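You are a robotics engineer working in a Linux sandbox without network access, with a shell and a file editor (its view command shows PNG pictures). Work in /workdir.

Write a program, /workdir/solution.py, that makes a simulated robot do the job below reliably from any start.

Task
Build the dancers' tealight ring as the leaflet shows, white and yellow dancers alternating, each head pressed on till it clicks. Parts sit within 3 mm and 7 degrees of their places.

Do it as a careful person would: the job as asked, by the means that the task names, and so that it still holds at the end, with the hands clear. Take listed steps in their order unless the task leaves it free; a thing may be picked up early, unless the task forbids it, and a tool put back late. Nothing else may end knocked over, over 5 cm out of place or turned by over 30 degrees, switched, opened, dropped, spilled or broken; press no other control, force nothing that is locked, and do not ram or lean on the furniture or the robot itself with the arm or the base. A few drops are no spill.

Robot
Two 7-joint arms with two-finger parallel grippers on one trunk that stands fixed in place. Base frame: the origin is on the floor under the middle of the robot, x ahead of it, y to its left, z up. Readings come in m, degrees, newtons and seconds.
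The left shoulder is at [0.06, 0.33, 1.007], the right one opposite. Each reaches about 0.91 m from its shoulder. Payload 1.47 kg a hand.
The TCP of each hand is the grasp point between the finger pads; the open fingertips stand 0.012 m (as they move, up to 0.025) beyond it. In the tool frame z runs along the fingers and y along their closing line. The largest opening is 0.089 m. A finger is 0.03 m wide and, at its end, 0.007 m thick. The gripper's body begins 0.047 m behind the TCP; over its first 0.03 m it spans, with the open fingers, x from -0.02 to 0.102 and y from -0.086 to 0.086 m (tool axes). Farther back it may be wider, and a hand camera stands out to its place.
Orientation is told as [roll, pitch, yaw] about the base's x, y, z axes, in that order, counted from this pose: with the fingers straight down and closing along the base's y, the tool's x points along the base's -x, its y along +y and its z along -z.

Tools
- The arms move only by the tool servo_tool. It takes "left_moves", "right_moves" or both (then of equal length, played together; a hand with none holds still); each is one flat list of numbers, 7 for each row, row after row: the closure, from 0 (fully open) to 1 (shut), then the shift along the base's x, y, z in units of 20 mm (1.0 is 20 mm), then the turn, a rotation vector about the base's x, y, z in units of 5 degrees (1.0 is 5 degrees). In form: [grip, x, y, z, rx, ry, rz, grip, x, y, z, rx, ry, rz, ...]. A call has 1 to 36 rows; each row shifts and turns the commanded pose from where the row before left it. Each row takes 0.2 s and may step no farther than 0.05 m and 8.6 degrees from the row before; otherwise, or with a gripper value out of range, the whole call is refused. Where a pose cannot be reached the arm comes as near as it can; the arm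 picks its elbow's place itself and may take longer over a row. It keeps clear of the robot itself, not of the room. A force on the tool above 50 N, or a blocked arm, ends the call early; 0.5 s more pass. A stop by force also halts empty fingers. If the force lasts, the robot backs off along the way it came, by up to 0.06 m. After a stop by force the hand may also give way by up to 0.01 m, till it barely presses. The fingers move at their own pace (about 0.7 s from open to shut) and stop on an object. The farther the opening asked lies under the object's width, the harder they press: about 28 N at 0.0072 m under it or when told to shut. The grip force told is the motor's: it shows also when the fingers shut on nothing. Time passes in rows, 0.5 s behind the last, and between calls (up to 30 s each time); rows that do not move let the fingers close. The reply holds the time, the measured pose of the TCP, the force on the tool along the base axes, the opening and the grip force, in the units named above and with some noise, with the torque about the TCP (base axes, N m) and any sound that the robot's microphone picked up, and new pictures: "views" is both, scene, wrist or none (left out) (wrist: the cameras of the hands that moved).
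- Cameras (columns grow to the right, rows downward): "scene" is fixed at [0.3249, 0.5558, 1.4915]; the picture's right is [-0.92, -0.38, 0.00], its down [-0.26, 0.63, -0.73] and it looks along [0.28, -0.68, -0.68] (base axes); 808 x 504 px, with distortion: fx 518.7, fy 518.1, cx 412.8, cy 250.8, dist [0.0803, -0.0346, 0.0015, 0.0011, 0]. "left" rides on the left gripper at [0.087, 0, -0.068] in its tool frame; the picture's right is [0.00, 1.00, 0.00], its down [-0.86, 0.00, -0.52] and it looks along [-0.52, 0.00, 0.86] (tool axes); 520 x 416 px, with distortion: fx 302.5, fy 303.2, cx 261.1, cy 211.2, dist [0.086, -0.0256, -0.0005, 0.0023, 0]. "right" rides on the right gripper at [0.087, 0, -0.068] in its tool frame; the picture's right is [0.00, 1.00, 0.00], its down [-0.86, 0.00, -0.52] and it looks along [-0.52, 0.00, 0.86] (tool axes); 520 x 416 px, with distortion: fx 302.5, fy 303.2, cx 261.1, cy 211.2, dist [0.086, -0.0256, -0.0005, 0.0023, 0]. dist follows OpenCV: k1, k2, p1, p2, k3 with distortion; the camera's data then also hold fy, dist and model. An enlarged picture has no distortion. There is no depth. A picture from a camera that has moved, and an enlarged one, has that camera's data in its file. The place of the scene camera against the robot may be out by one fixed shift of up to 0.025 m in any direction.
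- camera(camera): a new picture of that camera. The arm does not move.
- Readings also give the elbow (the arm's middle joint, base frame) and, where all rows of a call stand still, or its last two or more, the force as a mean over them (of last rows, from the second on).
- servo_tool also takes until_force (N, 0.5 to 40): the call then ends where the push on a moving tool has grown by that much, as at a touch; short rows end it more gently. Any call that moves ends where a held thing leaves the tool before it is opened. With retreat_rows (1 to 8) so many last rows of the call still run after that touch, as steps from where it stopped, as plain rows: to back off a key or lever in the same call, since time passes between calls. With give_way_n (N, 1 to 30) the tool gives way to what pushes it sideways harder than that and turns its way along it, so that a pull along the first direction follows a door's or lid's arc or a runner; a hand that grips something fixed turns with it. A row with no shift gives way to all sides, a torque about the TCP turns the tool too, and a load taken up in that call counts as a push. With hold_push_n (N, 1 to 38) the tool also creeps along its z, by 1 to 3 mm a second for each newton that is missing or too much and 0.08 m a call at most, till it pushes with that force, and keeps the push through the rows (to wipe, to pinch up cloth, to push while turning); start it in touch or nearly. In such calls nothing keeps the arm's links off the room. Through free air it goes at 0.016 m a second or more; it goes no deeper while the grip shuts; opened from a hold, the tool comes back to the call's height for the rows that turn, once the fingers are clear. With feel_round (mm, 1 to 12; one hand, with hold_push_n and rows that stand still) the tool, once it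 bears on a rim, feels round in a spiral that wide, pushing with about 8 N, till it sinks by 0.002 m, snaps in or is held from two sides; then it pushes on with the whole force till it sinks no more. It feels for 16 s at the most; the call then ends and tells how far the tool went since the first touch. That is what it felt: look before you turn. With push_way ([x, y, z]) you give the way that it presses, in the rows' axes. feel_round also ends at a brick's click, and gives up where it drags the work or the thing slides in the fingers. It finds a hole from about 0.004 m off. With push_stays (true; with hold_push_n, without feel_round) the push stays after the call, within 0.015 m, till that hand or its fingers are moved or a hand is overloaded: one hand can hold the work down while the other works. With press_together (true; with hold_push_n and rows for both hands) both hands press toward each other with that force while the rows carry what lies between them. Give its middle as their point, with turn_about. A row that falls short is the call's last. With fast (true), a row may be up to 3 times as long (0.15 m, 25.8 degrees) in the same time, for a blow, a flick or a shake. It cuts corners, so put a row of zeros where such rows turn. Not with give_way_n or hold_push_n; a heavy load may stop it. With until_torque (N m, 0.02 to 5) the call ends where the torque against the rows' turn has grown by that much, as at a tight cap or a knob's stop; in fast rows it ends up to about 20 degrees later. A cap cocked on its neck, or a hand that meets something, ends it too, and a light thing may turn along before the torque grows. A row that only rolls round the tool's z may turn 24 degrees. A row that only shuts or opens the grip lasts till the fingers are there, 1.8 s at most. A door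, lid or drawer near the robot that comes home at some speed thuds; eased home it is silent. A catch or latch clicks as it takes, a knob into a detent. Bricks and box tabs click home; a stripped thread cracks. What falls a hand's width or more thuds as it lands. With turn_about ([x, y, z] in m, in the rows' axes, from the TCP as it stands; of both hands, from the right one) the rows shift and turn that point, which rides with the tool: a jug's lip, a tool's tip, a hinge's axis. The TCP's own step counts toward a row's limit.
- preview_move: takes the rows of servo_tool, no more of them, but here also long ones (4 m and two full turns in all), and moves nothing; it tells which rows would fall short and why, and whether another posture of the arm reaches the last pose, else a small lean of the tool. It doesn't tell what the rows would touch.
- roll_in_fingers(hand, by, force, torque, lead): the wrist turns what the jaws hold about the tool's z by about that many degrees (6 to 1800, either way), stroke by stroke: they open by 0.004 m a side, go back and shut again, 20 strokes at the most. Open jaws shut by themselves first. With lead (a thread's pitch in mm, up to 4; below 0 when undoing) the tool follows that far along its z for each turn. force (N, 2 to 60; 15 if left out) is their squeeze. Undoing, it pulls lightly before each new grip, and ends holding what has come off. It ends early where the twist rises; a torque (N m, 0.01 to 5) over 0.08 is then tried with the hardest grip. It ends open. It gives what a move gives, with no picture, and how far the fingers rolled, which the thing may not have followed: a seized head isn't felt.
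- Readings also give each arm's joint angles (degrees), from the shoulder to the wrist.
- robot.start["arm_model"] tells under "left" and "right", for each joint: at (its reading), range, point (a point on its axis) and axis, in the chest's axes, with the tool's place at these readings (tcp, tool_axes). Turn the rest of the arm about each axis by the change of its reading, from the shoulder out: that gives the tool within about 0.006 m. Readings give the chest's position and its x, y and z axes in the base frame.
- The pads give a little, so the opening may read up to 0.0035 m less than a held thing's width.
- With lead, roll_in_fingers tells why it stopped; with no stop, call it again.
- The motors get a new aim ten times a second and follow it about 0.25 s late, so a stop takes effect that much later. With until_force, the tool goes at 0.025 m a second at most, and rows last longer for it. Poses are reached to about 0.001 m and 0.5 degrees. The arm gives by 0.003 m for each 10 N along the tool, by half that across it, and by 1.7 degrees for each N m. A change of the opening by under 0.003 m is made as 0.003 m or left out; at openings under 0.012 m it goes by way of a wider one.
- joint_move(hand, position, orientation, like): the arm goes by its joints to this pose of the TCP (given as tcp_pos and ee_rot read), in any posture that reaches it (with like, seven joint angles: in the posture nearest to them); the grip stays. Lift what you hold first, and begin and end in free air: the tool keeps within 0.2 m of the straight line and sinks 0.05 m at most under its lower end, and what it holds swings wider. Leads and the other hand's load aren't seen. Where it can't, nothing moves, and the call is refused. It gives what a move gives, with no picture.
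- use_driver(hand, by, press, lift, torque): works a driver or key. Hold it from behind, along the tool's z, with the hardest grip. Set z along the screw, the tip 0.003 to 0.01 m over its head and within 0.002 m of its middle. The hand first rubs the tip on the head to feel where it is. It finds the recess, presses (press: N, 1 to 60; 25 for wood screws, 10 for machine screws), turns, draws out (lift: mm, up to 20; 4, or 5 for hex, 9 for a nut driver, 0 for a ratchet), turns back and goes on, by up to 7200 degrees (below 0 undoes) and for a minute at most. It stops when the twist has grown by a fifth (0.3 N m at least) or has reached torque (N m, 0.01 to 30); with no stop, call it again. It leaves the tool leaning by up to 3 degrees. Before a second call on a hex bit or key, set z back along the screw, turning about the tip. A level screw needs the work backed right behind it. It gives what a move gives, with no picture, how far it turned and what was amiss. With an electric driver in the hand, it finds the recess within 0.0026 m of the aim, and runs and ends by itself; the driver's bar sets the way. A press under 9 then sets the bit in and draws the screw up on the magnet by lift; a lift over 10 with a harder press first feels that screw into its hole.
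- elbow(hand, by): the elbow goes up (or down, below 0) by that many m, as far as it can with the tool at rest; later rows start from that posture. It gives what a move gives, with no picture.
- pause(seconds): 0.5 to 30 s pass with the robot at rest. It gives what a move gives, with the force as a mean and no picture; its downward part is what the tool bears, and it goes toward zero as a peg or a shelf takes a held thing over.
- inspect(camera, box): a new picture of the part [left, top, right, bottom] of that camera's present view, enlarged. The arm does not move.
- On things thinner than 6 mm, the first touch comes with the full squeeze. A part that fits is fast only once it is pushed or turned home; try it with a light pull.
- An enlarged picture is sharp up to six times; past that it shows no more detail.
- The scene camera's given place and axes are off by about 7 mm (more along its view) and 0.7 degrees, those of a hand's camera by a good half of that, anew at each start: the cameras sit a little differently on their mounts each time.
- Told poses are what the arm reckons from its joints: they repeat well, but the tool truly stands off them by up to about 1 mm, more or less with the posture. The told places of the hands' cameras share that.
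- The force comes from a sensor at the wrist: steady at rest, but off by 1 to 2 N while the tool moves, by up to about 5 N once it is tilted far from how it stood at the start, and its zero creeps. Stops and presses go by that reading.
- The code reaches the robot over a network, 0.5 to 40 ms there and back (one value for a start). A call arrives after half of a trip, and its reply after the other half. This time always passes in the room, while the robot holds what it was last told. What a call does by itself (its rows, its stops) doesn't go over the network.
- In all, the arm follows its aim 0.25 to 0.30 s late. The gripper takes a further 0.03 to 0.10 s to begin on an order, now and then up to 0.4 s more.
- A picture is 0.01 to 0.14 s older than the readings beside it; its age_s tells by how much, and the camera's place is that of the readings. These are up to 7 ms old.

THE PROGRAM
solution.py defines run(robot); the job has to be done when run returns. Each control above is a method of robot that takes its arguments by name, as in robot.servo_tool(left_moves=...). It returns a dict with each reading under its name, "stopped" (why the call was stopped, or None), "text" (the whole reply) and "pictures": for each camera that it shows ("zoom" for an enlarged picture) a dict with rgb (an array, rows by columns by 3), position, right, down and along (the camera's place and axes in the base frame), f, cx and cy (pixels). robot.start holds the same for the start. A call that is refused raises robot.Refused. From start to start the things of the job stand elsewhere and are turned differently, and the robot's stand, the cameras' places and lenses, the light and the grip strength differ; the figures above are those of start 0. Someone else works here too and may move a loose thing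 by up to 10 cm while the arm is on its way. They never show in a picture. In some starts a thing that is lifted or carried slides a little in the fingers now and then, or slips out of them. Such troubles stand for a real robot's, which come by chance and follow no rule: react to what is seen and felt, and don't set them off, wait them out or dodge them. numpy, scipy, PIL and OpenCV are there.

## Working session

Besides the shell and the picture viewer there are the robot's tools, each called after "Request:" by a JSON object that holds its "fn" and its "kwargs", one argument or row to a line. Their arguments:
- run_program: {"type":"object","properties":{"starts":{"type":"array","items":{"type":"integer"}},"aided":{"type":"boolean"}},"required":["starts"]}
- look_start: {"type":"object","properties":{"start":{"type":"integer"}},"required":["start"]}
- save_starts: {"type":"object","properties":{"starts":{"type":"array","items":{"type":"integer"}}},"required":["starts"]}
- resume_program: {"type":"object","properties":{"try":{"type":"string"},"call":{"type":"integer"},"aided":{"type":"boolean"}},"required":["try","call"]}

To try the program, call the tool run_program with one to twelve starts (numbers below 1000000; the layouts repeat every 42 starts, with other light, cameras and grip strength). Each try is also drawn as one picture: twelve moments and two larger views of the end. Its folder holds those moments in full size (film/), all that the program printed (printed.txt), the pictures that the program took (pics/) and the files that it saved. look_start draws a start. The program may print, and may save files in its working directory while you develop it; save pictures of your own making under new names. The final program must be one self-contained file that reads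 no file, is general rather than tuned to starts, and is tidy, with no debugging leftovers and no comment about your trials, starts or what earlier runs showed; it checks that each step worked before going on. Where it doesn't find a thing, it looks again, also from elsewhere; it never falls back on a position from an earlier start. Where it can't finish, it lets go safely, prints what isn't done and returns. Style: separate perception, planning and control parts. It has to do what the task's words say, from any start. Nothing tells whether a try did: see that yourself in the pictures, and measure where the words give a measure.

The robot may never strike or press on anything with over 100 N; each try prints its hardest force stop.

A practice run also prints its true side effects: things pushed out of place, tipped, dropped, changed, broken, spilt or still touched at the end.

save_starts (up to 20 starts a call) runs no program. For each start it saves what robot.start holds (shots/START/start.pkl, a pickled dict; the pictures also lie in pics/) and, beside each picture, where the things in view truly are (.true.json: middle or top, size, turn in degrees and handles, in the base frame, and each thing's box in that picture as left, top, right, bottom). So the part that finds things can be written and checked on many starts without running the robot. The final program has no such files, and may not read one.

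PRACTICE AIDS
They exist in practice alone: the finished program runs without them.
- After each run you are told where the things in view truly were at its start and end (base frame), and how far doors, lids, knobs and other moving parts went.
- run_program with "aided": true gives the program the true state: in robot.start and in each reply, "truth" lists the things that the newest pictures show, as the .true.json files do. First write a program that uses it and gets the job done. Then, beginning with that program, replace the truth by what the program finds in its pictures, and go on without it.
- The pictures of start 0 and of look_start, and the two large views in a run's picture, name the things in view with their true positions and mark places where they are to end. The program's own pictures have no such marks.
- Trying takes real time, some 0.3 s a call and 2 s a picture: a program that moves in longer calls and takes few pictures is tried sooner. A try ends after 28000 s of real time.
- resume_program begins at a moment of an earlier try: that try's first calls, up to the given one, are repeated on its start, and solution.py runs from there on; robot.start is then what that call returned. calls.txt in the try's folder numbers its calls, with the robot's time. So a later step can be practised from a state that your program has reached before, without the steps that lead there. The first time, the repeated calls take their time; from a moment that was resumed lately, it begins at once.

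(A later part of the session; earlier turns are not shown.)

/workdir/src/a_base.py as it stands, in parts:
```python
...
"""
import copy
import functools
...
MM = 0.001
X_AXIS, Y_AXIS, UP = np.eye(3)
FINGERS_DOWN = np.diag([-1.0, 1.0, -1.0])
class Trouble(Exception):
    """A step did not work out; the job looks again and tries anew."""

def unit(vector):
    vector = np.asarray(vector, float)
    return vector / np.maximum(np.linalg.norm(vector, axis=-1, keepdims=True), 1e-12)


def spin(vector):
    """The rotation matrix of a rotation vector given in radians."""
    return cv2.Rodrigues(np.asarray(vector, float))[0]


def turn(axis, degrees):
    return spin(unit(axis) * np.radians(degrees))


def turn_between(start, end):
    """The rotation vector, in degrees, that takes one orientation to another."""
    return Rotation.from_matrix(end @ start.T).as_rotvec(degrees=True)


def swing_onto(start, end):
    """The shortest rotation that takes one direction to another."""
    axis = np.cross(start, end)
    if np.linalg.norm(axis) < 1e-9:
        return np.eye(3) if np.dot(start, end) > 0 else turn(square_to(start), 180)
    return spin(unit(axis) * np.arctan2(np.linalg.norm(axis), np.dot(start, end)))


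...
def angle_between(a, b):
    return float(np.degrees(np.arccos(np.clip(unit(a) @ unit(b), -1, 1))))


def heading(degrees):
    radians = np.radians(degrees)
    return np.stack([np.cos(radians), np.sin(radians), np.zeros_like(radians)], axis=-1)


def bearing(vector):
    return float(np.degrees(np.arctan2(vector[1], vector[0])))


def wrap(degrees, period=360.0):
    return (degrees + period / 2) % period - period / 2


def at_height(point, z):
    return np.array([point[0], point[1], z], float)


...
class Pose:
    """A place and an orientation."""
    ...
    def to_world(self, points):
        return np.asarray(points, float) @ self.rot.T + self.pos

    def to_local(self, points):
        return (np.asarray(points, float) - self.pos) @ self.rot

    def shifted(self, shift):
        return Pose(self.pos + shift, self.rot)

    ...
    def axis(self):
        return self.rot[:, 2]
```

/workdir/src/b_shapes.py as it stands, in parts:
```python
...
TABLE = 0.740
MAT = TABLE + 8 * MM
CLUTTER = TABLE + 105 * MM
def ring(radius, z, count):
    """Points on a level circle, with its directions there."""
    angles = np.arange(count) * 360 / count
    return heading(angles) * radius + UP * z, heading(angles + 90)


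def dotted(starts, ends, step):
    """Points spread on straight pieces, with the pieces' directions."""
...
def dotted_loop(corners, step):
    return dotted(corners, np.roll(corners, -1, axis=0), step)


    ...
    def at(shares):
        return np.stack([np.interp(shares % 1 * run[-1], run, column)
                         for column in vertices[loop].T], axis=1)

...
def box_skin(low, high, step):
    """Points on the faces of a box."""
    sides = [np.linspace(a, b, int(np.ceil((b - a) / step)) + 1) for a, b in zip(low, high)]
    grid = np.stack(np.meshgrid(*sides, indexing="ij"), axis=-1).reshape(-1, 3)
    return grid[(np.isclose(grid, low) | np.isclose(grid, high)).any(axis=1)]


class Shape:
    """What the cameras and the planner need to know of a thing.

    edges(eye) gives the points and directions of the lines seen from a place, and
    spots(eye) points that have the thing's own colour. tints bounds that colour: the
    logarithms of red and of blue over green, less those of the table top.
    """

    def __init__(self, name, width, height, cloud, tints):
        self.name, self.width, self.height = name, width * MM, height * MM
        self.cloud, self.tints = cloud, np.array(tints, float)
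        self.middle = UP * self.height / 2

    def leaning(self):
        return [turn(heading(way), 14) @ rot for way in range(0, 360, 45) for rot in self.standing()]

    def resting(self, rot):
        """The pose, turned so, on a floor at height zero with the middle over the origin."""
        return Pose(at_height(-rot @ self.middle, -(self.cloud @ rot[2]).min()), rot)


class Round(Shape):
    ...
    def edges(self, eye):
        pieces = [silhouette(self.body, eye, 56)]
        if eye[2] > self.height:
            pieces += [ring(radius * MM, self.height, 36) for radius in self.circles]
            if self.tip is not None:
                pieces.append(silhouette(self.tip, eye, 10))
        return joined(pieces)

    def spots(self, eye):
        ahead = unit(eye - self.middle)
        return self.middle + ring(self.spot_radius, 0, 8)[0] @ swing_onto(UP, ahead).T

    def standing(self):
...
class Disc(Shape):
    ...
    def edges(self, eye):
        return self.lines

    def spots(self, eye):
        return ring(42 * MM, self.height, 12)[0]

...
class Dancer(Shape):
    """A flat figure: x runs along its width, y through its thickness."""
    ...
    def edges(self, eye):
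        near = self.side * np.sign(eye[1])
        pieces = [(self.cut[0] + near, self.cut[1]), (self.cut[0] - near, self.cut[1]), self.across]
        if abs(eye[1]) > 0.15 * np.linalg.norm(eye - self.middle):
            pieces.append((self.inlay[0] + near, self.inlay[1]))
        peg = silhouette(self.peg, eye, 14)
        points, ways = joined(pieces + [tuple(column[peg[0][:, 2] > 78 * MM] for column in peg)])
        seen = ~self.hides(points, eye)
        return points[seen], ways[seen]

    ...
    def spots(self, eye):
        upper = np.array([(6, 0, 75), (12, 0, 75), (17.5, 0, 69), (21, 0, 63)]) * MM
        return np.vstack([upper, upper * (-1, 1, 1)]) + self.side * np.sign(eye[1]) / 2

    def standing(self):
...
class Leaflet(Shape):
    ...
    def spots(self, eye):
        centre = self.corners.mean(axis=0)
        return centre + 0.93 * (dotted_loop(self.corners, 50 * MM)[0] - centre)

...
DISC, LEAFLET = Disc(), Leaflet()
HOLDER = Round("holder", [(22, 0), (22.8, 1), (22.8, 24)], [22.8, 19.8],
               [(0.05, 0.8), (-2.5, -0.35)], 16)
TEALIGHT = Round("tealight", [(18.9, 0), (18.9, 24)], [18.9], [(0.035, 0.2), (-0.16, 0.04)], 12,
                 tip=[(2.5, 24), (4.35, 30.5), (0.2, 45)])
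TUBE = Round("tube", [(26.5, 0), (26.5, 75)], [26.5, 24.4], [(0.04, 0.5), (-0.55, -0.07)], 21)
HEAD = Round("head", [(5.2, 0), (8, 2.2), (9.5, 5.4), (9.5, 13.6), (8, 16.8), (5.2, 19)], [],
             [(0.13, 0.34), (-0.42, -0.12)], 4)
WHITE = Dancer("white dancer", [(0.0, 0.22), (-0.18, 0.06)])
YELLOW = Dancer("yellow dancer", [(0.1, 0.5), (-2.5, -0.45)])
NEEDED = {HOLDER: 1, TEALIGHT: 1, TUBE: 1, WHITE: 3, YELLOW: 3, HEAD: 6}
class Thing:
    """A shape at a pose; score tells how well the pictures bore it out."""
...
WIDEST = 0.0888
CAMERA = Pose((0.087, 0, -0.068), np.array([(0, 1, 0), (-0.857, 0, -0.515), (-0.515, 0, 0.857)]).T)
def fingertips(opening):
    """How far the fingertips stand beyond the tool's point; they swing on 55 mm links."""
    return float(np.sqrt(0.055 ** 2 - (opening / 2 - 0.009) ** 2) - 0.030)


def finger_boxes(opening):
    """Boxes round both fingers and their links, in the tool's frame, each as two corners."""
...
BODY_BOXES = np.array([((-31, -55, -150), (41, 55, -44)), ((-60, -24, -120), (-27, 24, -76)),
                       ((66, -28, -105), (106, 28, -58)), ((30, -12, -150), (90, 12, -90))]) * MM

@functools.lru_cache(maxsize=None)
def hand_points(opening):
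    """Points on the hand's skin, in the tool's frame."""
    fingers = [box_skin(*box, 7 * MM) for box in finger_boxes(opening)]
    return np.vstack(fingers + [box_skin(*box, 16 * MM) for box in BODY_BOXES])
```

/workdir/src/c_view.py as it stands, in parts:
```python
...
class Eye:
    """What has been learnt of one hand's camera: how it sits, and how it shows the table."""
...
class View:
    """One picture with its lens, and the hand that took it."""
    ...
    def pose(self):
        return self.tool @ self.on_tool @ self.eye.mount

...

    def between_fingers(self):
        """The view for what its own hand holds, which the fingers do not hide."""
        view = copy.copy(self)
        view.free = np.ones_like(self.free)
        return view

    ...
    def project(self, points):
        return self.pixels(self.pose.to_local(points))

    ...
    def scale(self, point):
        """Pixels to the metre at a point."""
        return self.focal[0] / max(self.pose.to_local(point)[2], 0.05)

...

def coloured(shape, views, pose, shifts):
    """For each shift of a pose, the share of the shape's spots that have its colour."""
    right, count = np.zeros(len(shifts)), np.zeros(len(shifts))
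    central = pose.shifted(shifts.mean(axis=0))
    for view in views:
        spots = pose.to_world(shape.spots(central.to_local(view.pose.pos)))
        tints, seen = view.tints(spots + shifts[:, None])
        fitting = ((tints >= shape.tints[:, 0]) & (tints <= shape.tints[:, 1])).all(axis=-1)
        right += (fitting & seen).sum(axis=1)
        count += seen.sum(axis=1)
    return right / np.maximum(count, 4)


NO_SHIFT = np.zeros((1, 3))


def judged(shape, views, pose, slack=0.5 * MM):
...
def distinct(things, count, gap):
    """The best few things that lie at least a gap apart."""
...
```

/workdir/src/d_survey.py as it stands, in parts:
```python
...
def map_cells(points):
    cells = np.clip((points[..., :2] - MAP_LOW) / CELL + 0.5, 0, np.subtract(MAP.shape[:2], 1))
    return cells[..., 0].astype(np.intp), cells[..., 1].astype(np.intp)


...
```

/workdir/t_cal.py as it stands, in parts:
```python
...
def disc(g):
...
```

View /workdir/pics/a.png

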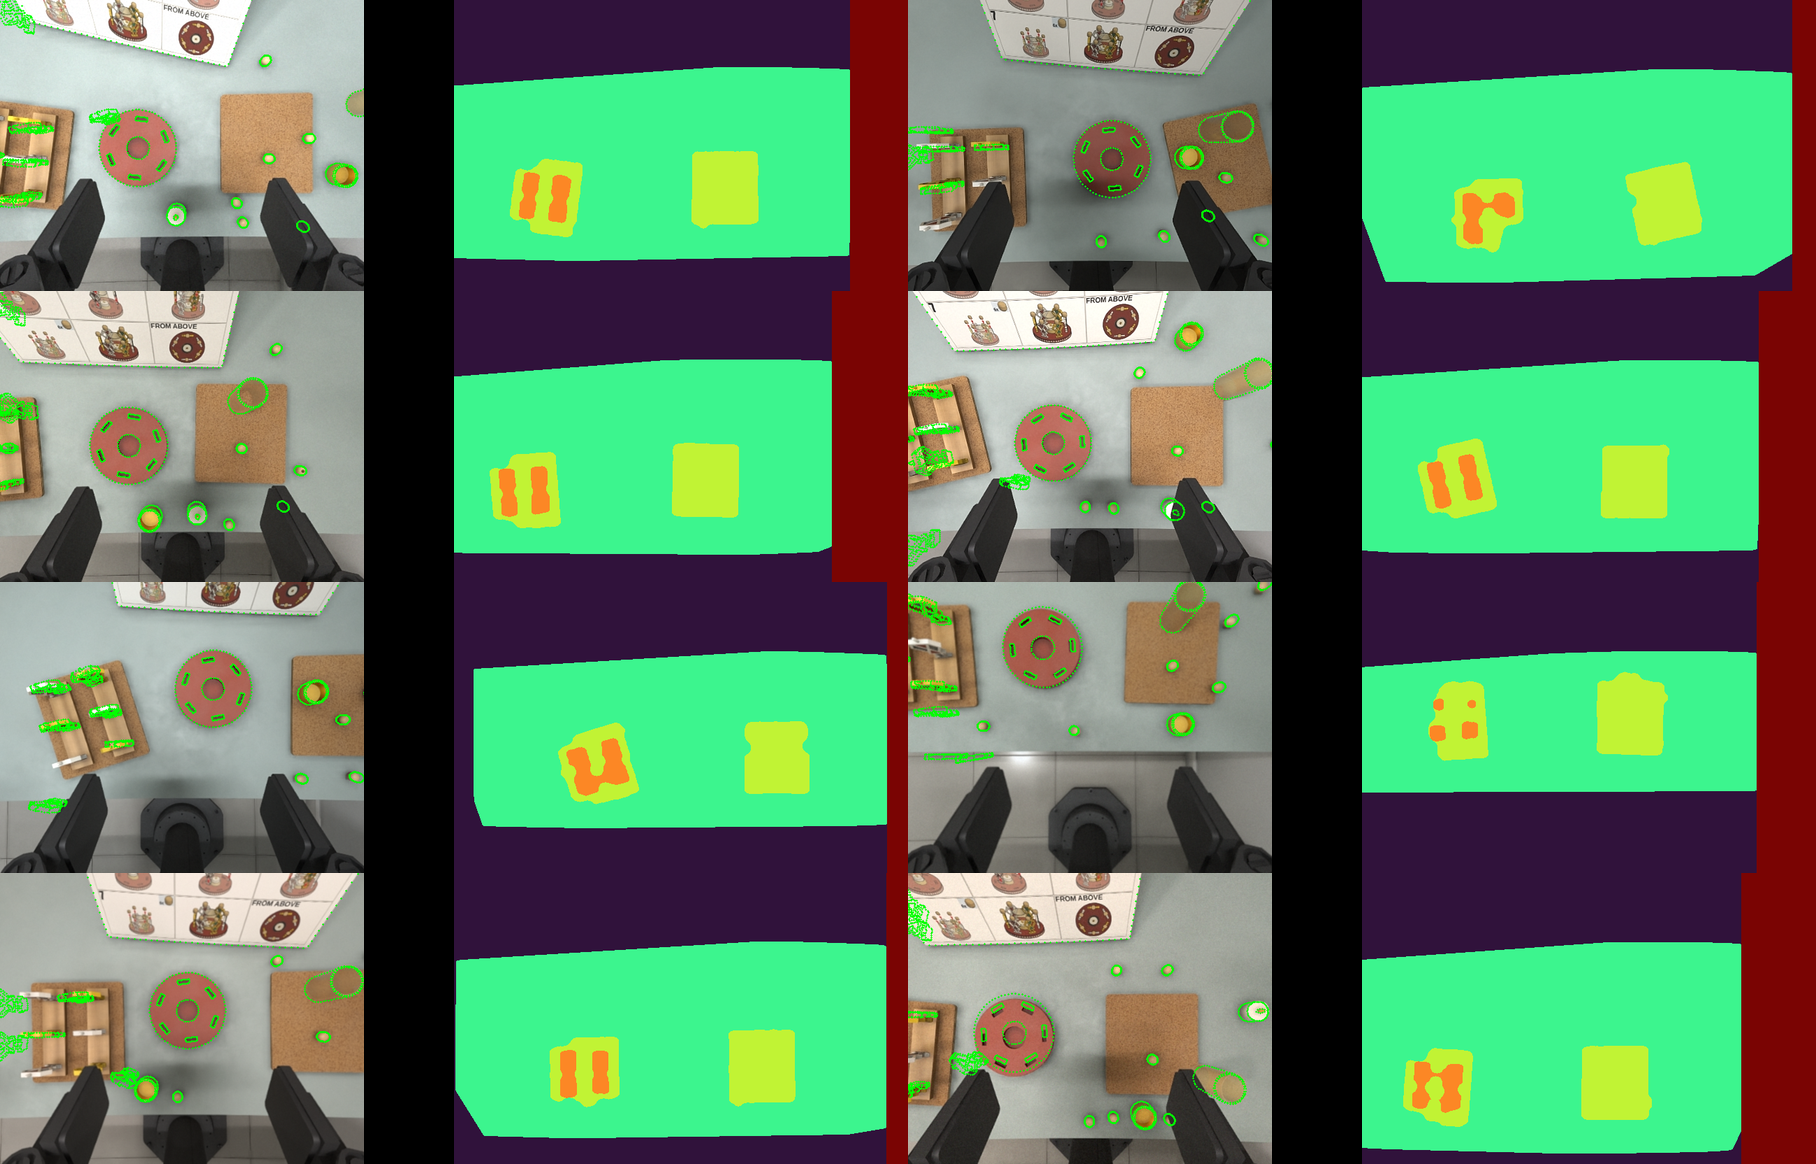

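```bash
cd /workdir && python3 - <<'E'
s=open('src/b_shapes.py').read()
s=s.replace('''    edges(eye) gives the points and directions of the lines seen from a place, and
    spots(eye) points that have the thing's own colour. tints bounds that colour: the
    logarithms of red and of blue over green, less those of the table top.
    """

    def __init__(self, name, width, height, cloud, tints):
        self.name, self.width, self.height = name, width * MM, height * MM
        self.cloud, self.tints = cloud, np.array(tints, float)
''','''    edges(eye) gives the points and directions of the lines seen from a place. spots(eye)
    gives points of the thing's main colour and, if it has one, of its second. tints bounds
    these colours: the logarithms of red and of blue over green, less the table top's.
    """

    def __init__(self, name, width, height, cloud, tints):
        self.name, self.width, self.height = name, width * MM, height * MM
        self.cloud, self.tints = cloud, np.array(tints, float).reshape(-1, 2, 2)
''')
s=s.replace('''        return self.middle + ring(self.spot_radius, 0, 8)[0] @ swing_onto(UP, ahead).T
''','''        body = self.middle + ring(self.spot_radius, 0, 8)[0] @ swing_onto(UP, ahead).T
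        if self.tip is None or eye[2] < self.height:
            return [body]
        return [body, ring(MM, self.height + 8 * MM, 4)[0]]
''')
s=s.replace("return ring(42 * MM, self.height, 12)[0]","return [ring(42 * MM, self.height, 12)[0]]")
s=s.replace("return centre + 0.93 * (dotted_loop(self.corners, 50 * MM)[0] - centre)","return [centre + 0.93 * (dotted_loop(self.corners, 50 * MM)[0] - centre)]")
s=s.replace('''        return np.vstack([upper, upper * (-1, 1, 1)]) + self.side * np.sign(eye[1]) / 2
''','''        near = self.side * np.sign(eye[1])
        body = np.vstack([upper, upper * (-1, 1, 1)]) + near / 2
        if abs(eye[1]) < 0.3 * np.linalg.norm(eye - self.middle):
            return [body]
        return [body, np.array([(0, 0, 68), (0, 0, 66), (0, 0, 40), (0, 0, 38)]) * MM + near]
''')
s=s.replace('''[(0.035, 0.2), (-0.16, 0.04)], 12,
''','''
                 [(0.035, 0.2), (-0.16, 0.04), (0.15, 0.8), (-2.0, -0.2)], 12,
''').replace('[18.9], \n','[18.9],\n')
s=s.replace('[(0.0, 0.22), (-0.18, 0.06)])','[(0.0, 0.25), (-0.18, 0.06), (0.2, 1.5), (-0.4, 0.1)])')
s=s.replace('[(0.1, 0.5), (-2.5, -0.45)])','[(0.05, 0.5), (-2.5, -0.45), (-1.5, 0.03), (-1.0, 0.1)])')
a=s.index('@functools.lru_cache');s=s[:a]+'''@functools.lru_cache(maxsize=None)
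def hand_points(opening):
    """Points on the hand's skin, in the tool's frame, and which of them are off the fingers."""
    boxes = finger_boxes(opening)
    slim = boxes[:, 1, 2] > 0
    fingers = np.vstack([box_skin(*box, 6 * MM) for box in boxes[slim]])
    body = np.vstack([box_skin(*box, 15 * MM) for box in (*boxes[~slim], *BODY_BOXES)])
    return np.vstack([fingers, body]), np.arange(len(fingers) + len(body)) >= len(fingers)
'''
open('src/b_shapes.py','w').write(s)
s=open('src/c_view.py').read()
a=s.index('def coloured');b=s.index('NO_SHIFT =')
s=s[:a]+'''def coloured(shape, views, pose, shifts):
    """For each shift of a pose, the share of the shape's spots that have the right colour."""
    right, count = np.zeros((2, len(shape.tints), len(shifts)))
    central = pose.shifted(shifts.mean(axis=0))
    for view in views:
        for k, spots in enumerate(shape.spots(central.to_local(view.pose.pos))):
            tints, seen = view.tints(pose.to_world(spots) + shifts[:, None])
            fitting = ((tints >= shape.tints[k, :, 0]) & (tints <= shape.tints[k, :, 1])).all(axis=-1)
            right[k] += (fitting & seen).sum(axis=1)
            count[k] += seen.sum(axis=1)
    shares = right / np.maximum(count, 4)
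    shares[1:][count[1:] < 4] = 1
    return shares.min(axis=0)


'''+s[b:]
s=s.replace('''    def between_fingers(self):''','''    def from_hand(self, tool):
        """The same lens on the hand in another pose, for working out where things will show."""
        view = copy.copy(self)
        view.tool = tool
        return view

    def between_fingers(self):''')
open('src/c_view.py','w').write(s)
E
cat > src/f_plan.py <<'E'


# ======================================================================================
# Planning: postures, free space, viewpoints, grips and places to put things.
# ======================================================================================

Stand = collections.namedtuple("Stand", "pose angles")
Grip = collections.namedtuple("Grip", "tool width cost")
Approach = collections.namedtuple("Approach", "part tool hover cost")
Transfer = collections.namedtuple("Transfer", "arm grip pick put")


class Kinematics:
    """One arm's joints. Postures keep the elbow up, where it stays away from the wall."""

    FREE = [0, 1, 3, 4, 5, 6]
    SPARE_REACH, SPARE_ANGLE = 8 * MM, 8

    def __init__(self, start, hand):
        model = start["arm_model"][hand]
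        chest = Pose(start["chest position"], np.array(start["chest axes"]).T)
        self.rest, self.limits = np.array(model["at"]), np.array(model["range"])
        self.points = chest.to_world(model["point"])
        self.axes = unit(np.array(model["axis"]) @ chest.rot.T)
        self.tool = chest @ Pose(model["tcp"], np.array(model["tool_axes"]).T)
        self.shoulder, elbow, wrist = self.points[[1, 3, 5]]
        self.span = np.linalg.norm(elbow - self.shoulder) + np.linalg.norm(wrist - elbow)
        offset = self.tool.to_local(wrist)
        self.wrist_back, self.wrist_aside = -offset[2], np.hypot(*offset[:2])

    def chain(self, angles):
        """The tool's pose and each joint's point and axis."""
        rot, pos = np.eye(3), np.zeros(3)
        points, axes = np.empty((2, 7, 3))
        for k, change in enumerate(np.radians(angles - self.rest)):
            points[k], axes[k] = rot @ self.points[k] + pos, rot @ self.axes[k]
            rot = rot @ spin(self.axes[k] * change)
            pos = points[k] - rot @ self.points[k]
        return Pose(pos, rot) @ self.tool, points, axes

    def links(self, angles):
        """The middles of balls that cover the arm."""
        points = self.chain(angles)[1][[1, 3, 5, 6]]
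        return np.vstack([points[1:], dotted(points[:-1], points[1:], 0.06)[0]])

    def reach_left(self, pose):
        shoulder = pose.to_local(self.shoulder)
        return self.span - np.hypot(np.hypot(*shoulder[:2]) - self.wrist_aside,
                                    shoulder[2] + self.wrist_back)

    def solve(self, pose):
        """The joint angles for a pose, or None."""
        if self.reach_left(pose) < self.SPARE_REACH:
            return None
        sense = np.sign(self.axes[0, 2])
        outward = bearing(pose.pos - self.wrist_back * pose.axis - self.shoulder)
        roll = wrap(outward - bearing(swing_onto(pose.axis, -UP) @ pose.rot[:, 0]))
        lean = np.degrees(np.arctan2(pose.axis @ heading(outward), -pose.axis[2]))
        angles = np.array([sense * outward, 10, 0, 100, 0, 70 - lean, sense * roll])
        for _ in range(30):
            tool, points, axes = self.chain(angles)
            miss = np.append(pose.pos - tool.pos, 0.3 * np.radians(turn_between(tool.rot, pose.rot)))
            if np.abs(miss).max() < 1e-4:
                angles[6] = wrap(angles[6])
                inside = np.abs(angles - self.limits.mean(axis=1)) < np.ptp(self.limits, axis=1) / 2 \
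                    - self.SPARE_ANGLE
                return angles if inside.all() and abs(angles[4]) < 100 else None
            slopes = np.vstack([np.cross(axes, tool.pos - points).T, 0.3 * axes.T])[:, self.FREE]
            step = np.linalg.solve(slopes.T @ slopes + 1e-5 * np.eye(6), slopes.T @ miss)
            angles[self.FREE] += np.degrees(step * min(1, 0.4 / np.abs(step).max()))
        return None


class Space:
    """A map of how high things stand, widened by several margins."""

    MARGINS = np.array([2, 4, 8, 12, 18]) * MM
    AMPLE = 2
    LINK_SIDE, LINK_BELOW = 0.085, 0.065

    def __init__(self, table, things, least_height=0.0):
        heights = np.maximum(table.ground, np.float32(least_height))
        for thing in things:
            cloud = thing.cloud
            np.maximum.at(heights, map_cells(cloud), cloud[:, 2].astype(np.float32))

        def widened(margin):
            return cv2.dilate(heights, np.ones((2 * round(margin / CELL) + 1,) * 2, np.uint8))

        self.heights = np.array([widened(margin) for margin in self.MARGINS])
        self.for_links = widened(self.LINK_SIDE)

    def room(self, tool, opening):
        """How well a hand clears everything: from AMPLE down to 0, or -1 if it touches."""
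        points, bulky = hand_points(round(opening, 3))
        points = tool.to_world(points)
        rows, columns = map_cells(points)
        for level in range(self.AMPLE, -1, -1):
            if (points[:, 2] > self.heights[level + 2 * bulky, rows, columns] + 1.2 * MM).all():
                return level
        return -1

    def clears(self, points):
        return bool((points[:, 2] > self.heights[self.AMPLE][map_cells(points)]).all())

    def clears_links(self, links):
        return bool((links[:, 2] - self.LINK_BELOW > self.for_links[map_cells(links)]).all())


class Airway:
    """Where an arm may swing about freely: above all loose things, off leaflet, wall and robot."""

    def __init__(self, arm, space, other_links, opening, load=None):
        self.kinematics, self.space, self.other_links = arm.kinematics, space, other_links
        self.now, self.home, self.opening = arm.angles, arm.home.angles, opening
        self.load = np.empty((0, 3)) if load is None else load.cloud[::7]

    def allows(self, tool, angles, level=Space.AMPLE):
        links = self.kinematics.links(angles)
        gaps = np.linalg.norm(np.vstack([links, tool.pos])[:, None] - self.other_links, axis=2)
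        return (self.space.room(tool, self.opening) >= level and self.space.clears_links(links)
                and self.space.clears(tool.to_world(self.load)) and gaps.min() > 0.16)

    def stand(self, tool):
        """The tool's pose with its posture, if the arm may be there."""
        angles = self.kinematics.solve(tool)
        return Stand(tool, angles) if angles is not None and self.allows(tool, angles) else None

    def is_open(self, start, end):
        count = int(np.abs(end - start)[:6].max() / 2.5 + abs(end - start)[6] / 12) + 3
        return all(self.allows(self.kinematics.chain(angles)[0], angles, level=1)
                   for angles in np.linspace(start, end, count)[1:-1])

    def route(self, goal):
        """Stands that lead to the goal; the arm draws up toward its rest as far as need be."""
        folding = np.array([0, 1, 1, 1, 1, 1, 0])
        for share in (0, 0.12, 0.3, 0.6, 1):
            first, last = (angles + share * folding * (self.home - angles)
                           for angles in (self.now, goal.angles))
            for stops in ([(first + last) / 2], [first, last]) if share else ([],):
                way = [self.now, *stops, goal.angles]
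                if all(self.is_open(a, b) for a, b in zip(way, way[1:])):
                    return [Stand(self.kinematics.chain(stop)[0], stop) for stop in stops] + [goal]
        raise Trouble("there is no free way for the arm")

    def hover(self, tool):
        """A stand above a working pose, drawn in a little if the arm is too short."""
        lowest = tool.to_world(np.vstack([hand_points(round(self.opening, 3))[0], self.load]))[:, 2].min()
        above = tool.shifted(UP * max(CLUTTER + 12 * MM - lowest, 0.03))
        inward = unit(at_height(self.kinematics.shoulder - tool.pos, 0))
        stands = (self.stand(above.shifted(inward * pull * MM)) for pull in (0, 10, 20, 30))
        return next((stand for stand in stands if stand), None)

    def viewpoint(self, point, side, slant, distance):
        """A stand from which the camera sees a point, above the fingers, from the given side."""
        way = np.sin(np.radians(slant)) * heading(side) + np.cos(np.radians(slant)) * UP
        sight = turn(Y_AXIS, 9) @ CAMERA.axis
        rot = swing_onto(FINGERS_DOWN @ sight, -way) @ FINGERS_DOWN
        rots = sorted((turn(way, roll) @ rot for roll in range(0, 360, 20)), key=lambda rot: rot[2, 2])
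        stands = (self.stand(Pose(point + way * distance - rot @ CAMERA.pos, rot))
                  for rot in rots if rot[2, 2] < -0.45)
        return next((stand for stand in stands if stand), None)

    def effort(self, stand):
        return float(np.abs((stand.angles - self.now) * (1, 1, 1, 1, 1, 0.7, 0.3)).max())


def level_tool(side, pitch):
    """The hand pointing down with its camera to one side, then pitched to raise the camera."""
    return turn(UP, side - 180) @ turn(Y_AXIS, pitch) @ FINGERS_DOWN


def grips(shape):
    """Ways to hold a part across its axis or by its faces, the surest first.

    Each names a point on the axis, how far behind the fingertips it lies on the pads,
    how far off their middle, and the hand's pitch.
    """
    width = Dancer.THICKNESS if isinstance(shape, Dancer) else shape.width
    choices = {
        HEAD: ([(9.5, 6.5), (9.5, 4)], (0, 5, -5, 8, -8), (0, 15, 30, 45, 55, 65, 75, -15, -30, -45, -55)),
        HOLDER: ([(18, 6), (12, 6)], (0, 6, -6), (0, 15, 30, 45, 55, -15, -30, -40, -55)),
        TEALIGHT: ([(20, 5), (14, 6)], (0, 6, -6), (0, 15, 30, 45, 55, -15, -30, -40, -55)),
        TUBE: ([(60, 14), (45, 14)], (0,), (0, 15, 30, 45, 55, -15, -30, -40, -55)),
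    }.get(shape, ([(66, 9)], (0,), (0, 12, 24, -12, -24)))
    result = []
    for (rank, (height, depth)), aside, pitch in itertools.product(enumerate(choices[0]), *choices[1:]):
        rot = level_tool(180, pitch)
        on_pads = np.array([aside * MM, 0, fingertips(width) - depth * MM])
        result.append(Grip(Pose(UP * height * MM - rot @ on_pads, rot), width,
                           12 * rank + 2 * abs(aside) + 0.1 * abs(pitch)))
    return sorted(result, key=lambda grip: grip.cost)


def alike_poses(shape, pose):
    """The poses in which a part looks and fits the same."""
    if isinstance(shape, Dancer):
        return [pose, pose @ Pose(rot=turn(UP, 180))]
    level = np.cross(pose.axis, UP)
    start = bearing(level @ pose.rot) + 90 if np.linalg.norm(level) > 0.05 else 0
    return [pose @ Pose(rot=turn(UP, start + yaw)) for yaw in range(0, 360, 15)]


def best_approach(airway, space, parts, grip, gap):
    """The easiest way to have the hand, with this grip, at one of the part's poses."""
    kinematics, rated = airway.kinematics, []
    for part, extra in parts:
        tool = part @ grip.tool
        tilt, reach = angle_between(tool.axis, -UP), kinematics.reach_left(tool)
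        if tilt > 76 or reach < kinematics.SPARE_REACH:
            continue
        room = space.room(tool, grip.width + 2 * gap)
        if room >= 0 and space.room(tool, grip.width) >= 0:
            roll = abs(wrap(bearing(tool.pos - kinematics.shoulder) - bearing(tool.rot[:, 0])))
            cost = (extra + 0.6 * tilt + 15 * (Space.AMPLE - room) + max(0, 0.03 - reach) / MM
                    + 0.03 * roll + 0.5 * max(0, roll - 140))
            rated.append((cost, len(rated), part, tool))
    for cost, _, part, tool in sorted(rated)[:30]:
        angles = kinematics.solve(tool)
        if angles is None or not space.clears_links(kinematics.links(angles)):
            continue
        hover = airway.hover(tool)
        if hover and np.abs(hover.angles - angles).max() < 45:
            return Approach(part, tool, hover, cost)
    return None


def free_spots(table, things, shape, kinematics, near, kept_clear):
    """Level places within easy reach where a part can stand on its own, the nearest first."""
    points, ground = MAP[::5, ::5].reshape(-1, 3), table.ground[::5, ::5].reshape(-1)
    size = 2 * int((shape.width / 2 + 12 * MM) / CELL) + 1
    level = cv2.morphologyEx(table.ground, cv2.MORPH_GRADIENT, np.ones((size, size), np.uint8)) < MM
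    inland = cv2.erode(table.top.astype(np.uint8), np.ones((61, 61), np.uint8)) > 0
    reach = np.linalg.norm((points - kinematics.shoulder)[:, :2], axis=1)
    good = (level & inland)[::5, ::5].reshape(-1) & (ground < MAT + MM) & (reach > 0.33) & (reach < 0.68)
    good &= np.linalg.norm((points - kept_clear)[:, :2], axis=1) > 0.15
    points = points[good] + UP * ground[good, None]
    space = Space(table, things)
    gap = np.where(space.heights[0] > MAT + 2 * MM, 0, 1).astype(np.uint8)
    gap = cv2.distanceTransform(gap, cv2.DIST_L2, 3)[map_cells(points)] * CELL - shape.width / 2
    cost = np.linalg.norm((points - near)[:, :2], axis=1) * 0.2 + np.maximum(0, 0.07 - gap) * 3 \
        + np.maximum(0, reach[good] - 0.58)
    spots = [Thing(shape, Pose(point), -price) for point, price in zip(points[gap > 0.02], cost[gap > 0.02])]
    return [spot.pose.pos for spot in distinct(spots, 4, 0.05)]


def disc_place(table, things, disc, left, right):
    """Where the disc should stand so that the hands reach all its slots."""
    def strain(points):
        far = [np.linalg.norm((points - arm.shoulder)[..., :2], axis=-1) + Disc.SLOT_RADIUS
               - arm.span - arm.wrist_aside for arm in (left, right)]
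        return 10 * np.maximum(0, far[0] + 0.045) + 2 * np.maximum(0, far[1] + 0.025)

    if strain(disc.middle) < 0.1:
        return disc.pose.pos
    bare = (table.top & (table.ground < TABLE + MM)).astype(np.uint8)
    points = MAP[cv2.distanceTransform(bare, cv2.DIST_L2, 5) * CELL > DISC.width / 2 + 10 * MM][::7]
    points = np.vstack([points + UP * TABLE, disc.pose.pos])
    moved = np.linalg.norm(points - disc.pose.pos, axis=1)
    cost = strain(points) + 0.3 * moved + 0.05 * (moved > MM)
    for thing in things:
        gap = np.linalg.norm((points - thing.middle)[:, :2], axis=1) - elbow_room(thing.shape)
        cost += (gap < 0) * (10 if isinstance(thing.shape, Dancer) else 0.04)
    return points[cost.argmin()]


def elbow_room(shape):
    """How far from the disc's middle a loose part must lie for the hand to get at it."""
    return DISC.width / 2 + shape.width / 2 + 16 * MM
E
sed -i 's/^import copy/import collections\nimport copy/; /^from scipy import ndimage/d' src/a_base.py
cat > src/g_control.py <<'E'


# ======================================================================================
# Control: one arm's moves, its grip and its camera.
# ======================================================================================

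class Arm:
    ROW_SHIFT, ROW_TURN = 0.02, 5.0
    HOMES = {"left": (0.27, 0.50, 1.13), "right": (0.30, -0.33, 1.13)}

    def __init__(self, robot, hand):
        self.robot, self.hand = robot, hand
        self.kinematics = Kinematics(robot.start, hand)
        home = Pose(self.HOMES[hand], level_tool(0, 0))
        self.home = Stand(home, self.kinematics.solve(home))
        self.eye = Eye()
        self.closure = 0.0
        self.held = None
        self.note(robot.start)
        self.lens = self.view(robot.start["pictures"][hand])

    def note(self, reply):
        rot = Rotation.from_euler("xyz", reply[f"{self.hand}_ee_rot"], degrees=True).as_matrix()
        self.pose = Pose(reply[f"{self.hand}_tcp_pos"], rot @ FINGERS_DOWN)
        self.angles = np.array(reply[f"{self.hand}_joint angles"], float)
        self.opening = float(np.clip(reply[f"{self.hand}_gripper_width"], 0, WIDEST))
        self.force = np.array(reply[f"{self.hand}_wrist_force"], float)
        self.heard = str(reply.get("heard") or "")
        self.stop = reply.get("stopped") or ""

    def call(self, control, **arguments):
        try:
            reply = getattr(self.robot, control)(**arguments)
        except self.robot.Refused as refusal:
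            raise Trouble(f"the robot refused a move: {refusal}") from refusal
        self.note(reply)
        if self.held and ("left the tool" in self.stop or self.opening < self.held.width - 5 * MM):
            name, self.held = self.held.part.shape.name, None
            raise Dropped(f"the {name} slipped out of the fingers")
        if "its limit" in self.stop or "blocked" in self.stop:
            raise Trouble(f"the {self.hand} hand met something")
        return reply

    def rows(self, count, shift=np.zeros(3), twist=np.zeros(3), **options):
        row = [self.closure, *(shift / count / self.ROW_SHIFT), *(twist / count / self.ROW_TURN)]
        moves = {f"{self.hand}_moves": [float(number) for number in row] * count}
        self.call("servo_tool", views="none", **moves, **options)

    def line(self, goal, touch=None, pace=0.025):
        """Moves straight to a pose; tells whether a touch of that many newtons came first."""
        shift, twist = goal.pos - self.pose.pos, turn_between(self.pose.rot, goal.rot)
        count = int(min(36, max(np.linalg.norm(shift) / pace, np.linalg.norm(twist) / 6) + 1))
        self.rows(count, shift, twist, **({"until_force": touch} if touch else {}))
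        return bool(self.stop)

    def misses(self, goal):
        return (float(np.linalg.norm(goal.pos - self.pose.pos)),
                float(np.linalg.norm(turn_between(self.pose.rot, goal.rot))))

    def move(self, goal, guarded=False, within=2.5 * MM):
        """Moves straight to a pose through what should be free air."""
        for _ in range(3):
            if self.line(goal, touch=8 if guarded else None):
                raise Trouble(f"the {self.hand} hand met something")
            shift, twist = self.misses(goal)
            if shift < within and twist < 1:
                return
        if shift > 4 * MM or twist > 2:
            raise Trouble(f"the {self.hand} arm fell short")

    def swing(self, stand):
        """Goes to a stand by the joints."""
        angles = Rotation.from_matrix(stand.pose.rot @ FINGERS_DOWN).as_euler("xyz", degrees=True)
        self.call("joint_move", hand=self.hand, position=stand.pose.pos.tolist(),
                  orientation=angles.tolist(), like=stand.angles.tolist())
        if self.misses(stand.pose)[0] > 0.01:
            raise Trouble(f"the {self.hand} arm fell short")

    def press(self, force, seconds, **options):
        """Bears down with a force, following whatever gives way."""
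        self.rows(round(seconds / 0.2), hold_push_n=force, push_way=[0, 0, -1], **options)

    def open_to(self, opening):
        self.held = None
        closure = float(np.clip(1 - opening / WIDEST, 0, 1))
        if abs(closure - self.closure) > 0.01:
            self.closure = closure
            self.rows(2)

    def shut(self):
        self.closure = 1.0
        self.rows(2)

    def view(self, picture):
        return View(picture, self.eye, self.pose, self.opening)

    def look(self, point=None, size=None):
        """A picture; given a point and a size, one enlarged to show about that much round it."""
        if point is not None:
            lens = self.lens.from_hand(self.pose)
            whole = np.array(lens.free.shape[::-1])
            half = whole / 2 * max(size * lens.scale(point) / whole[1], 1 / 5)
            if half[0] < 0.4 * whole[0]:
                centre = np.clip(lens.project(point), half, whole - half)
                box = np.rint([centre - half, centre + half]).astype(int).ravel().tolist()
                return self.view(self.call("inspect", camera=self.hand, box=box)["pictures"]["zoom"])
        return self.view(self.call("camera", camera=self.hand)["pictures"][self.hand])

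    def load(self):
        """The held part in the base frame."""
        return Thing(self.held.part.shape, self.pose @ self.held.part.pose)


Held = collections.namedtuple("Held", "part width")
E
python3 - <<'E'
s=open('/workdir/src/a_base.py').read()
s=s.replace('''def unit(vector):''','''class Dropped(Trouble):
    """A held part has left the fingers."""


def unit(vector):''')
open('/workdir/src/a_base.py','w').write(s)
E
grep -n "inspect" runs/010_start1/calls.txt | head -3; grep -rh "limit\|blocked" runs/*/printed.txt | cut -c1-200 | sort | uniq -c | head -5
```

```text
9:9 16.4 s inspect
91:91 142.5 s inspect
93:93 144.3 s inspect
      1      ['stopped in row 2 (right hand): the force on the tool passed its limit at 50 N (the readings are from after the stop); the commanded pose is now the measured one']
      2      ['stopped in row 3 (left hand): the force on the tool passed its limit at 50 N (the readings are from after the stop); the commanded pose is now the measured one']
      2      ['stopped in row 5 (right hand): the force on the tool passed its limit at 50 N (the readings are from after the stop); the commanded pose is now the measured one']
      1 JM 1.7000000000000028 stopped (right hand): the force on the tool passed its limit at 50 N (the readings are from after the stop); the commanded pose is now the measured one [-0.0475  0.1709  0.0161] 
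      1 STOP stopped in row 2 (right hand): the force on the tool passed its limit at 50 N (the readings are from after the stop); the commanded pose is now the measured one
```

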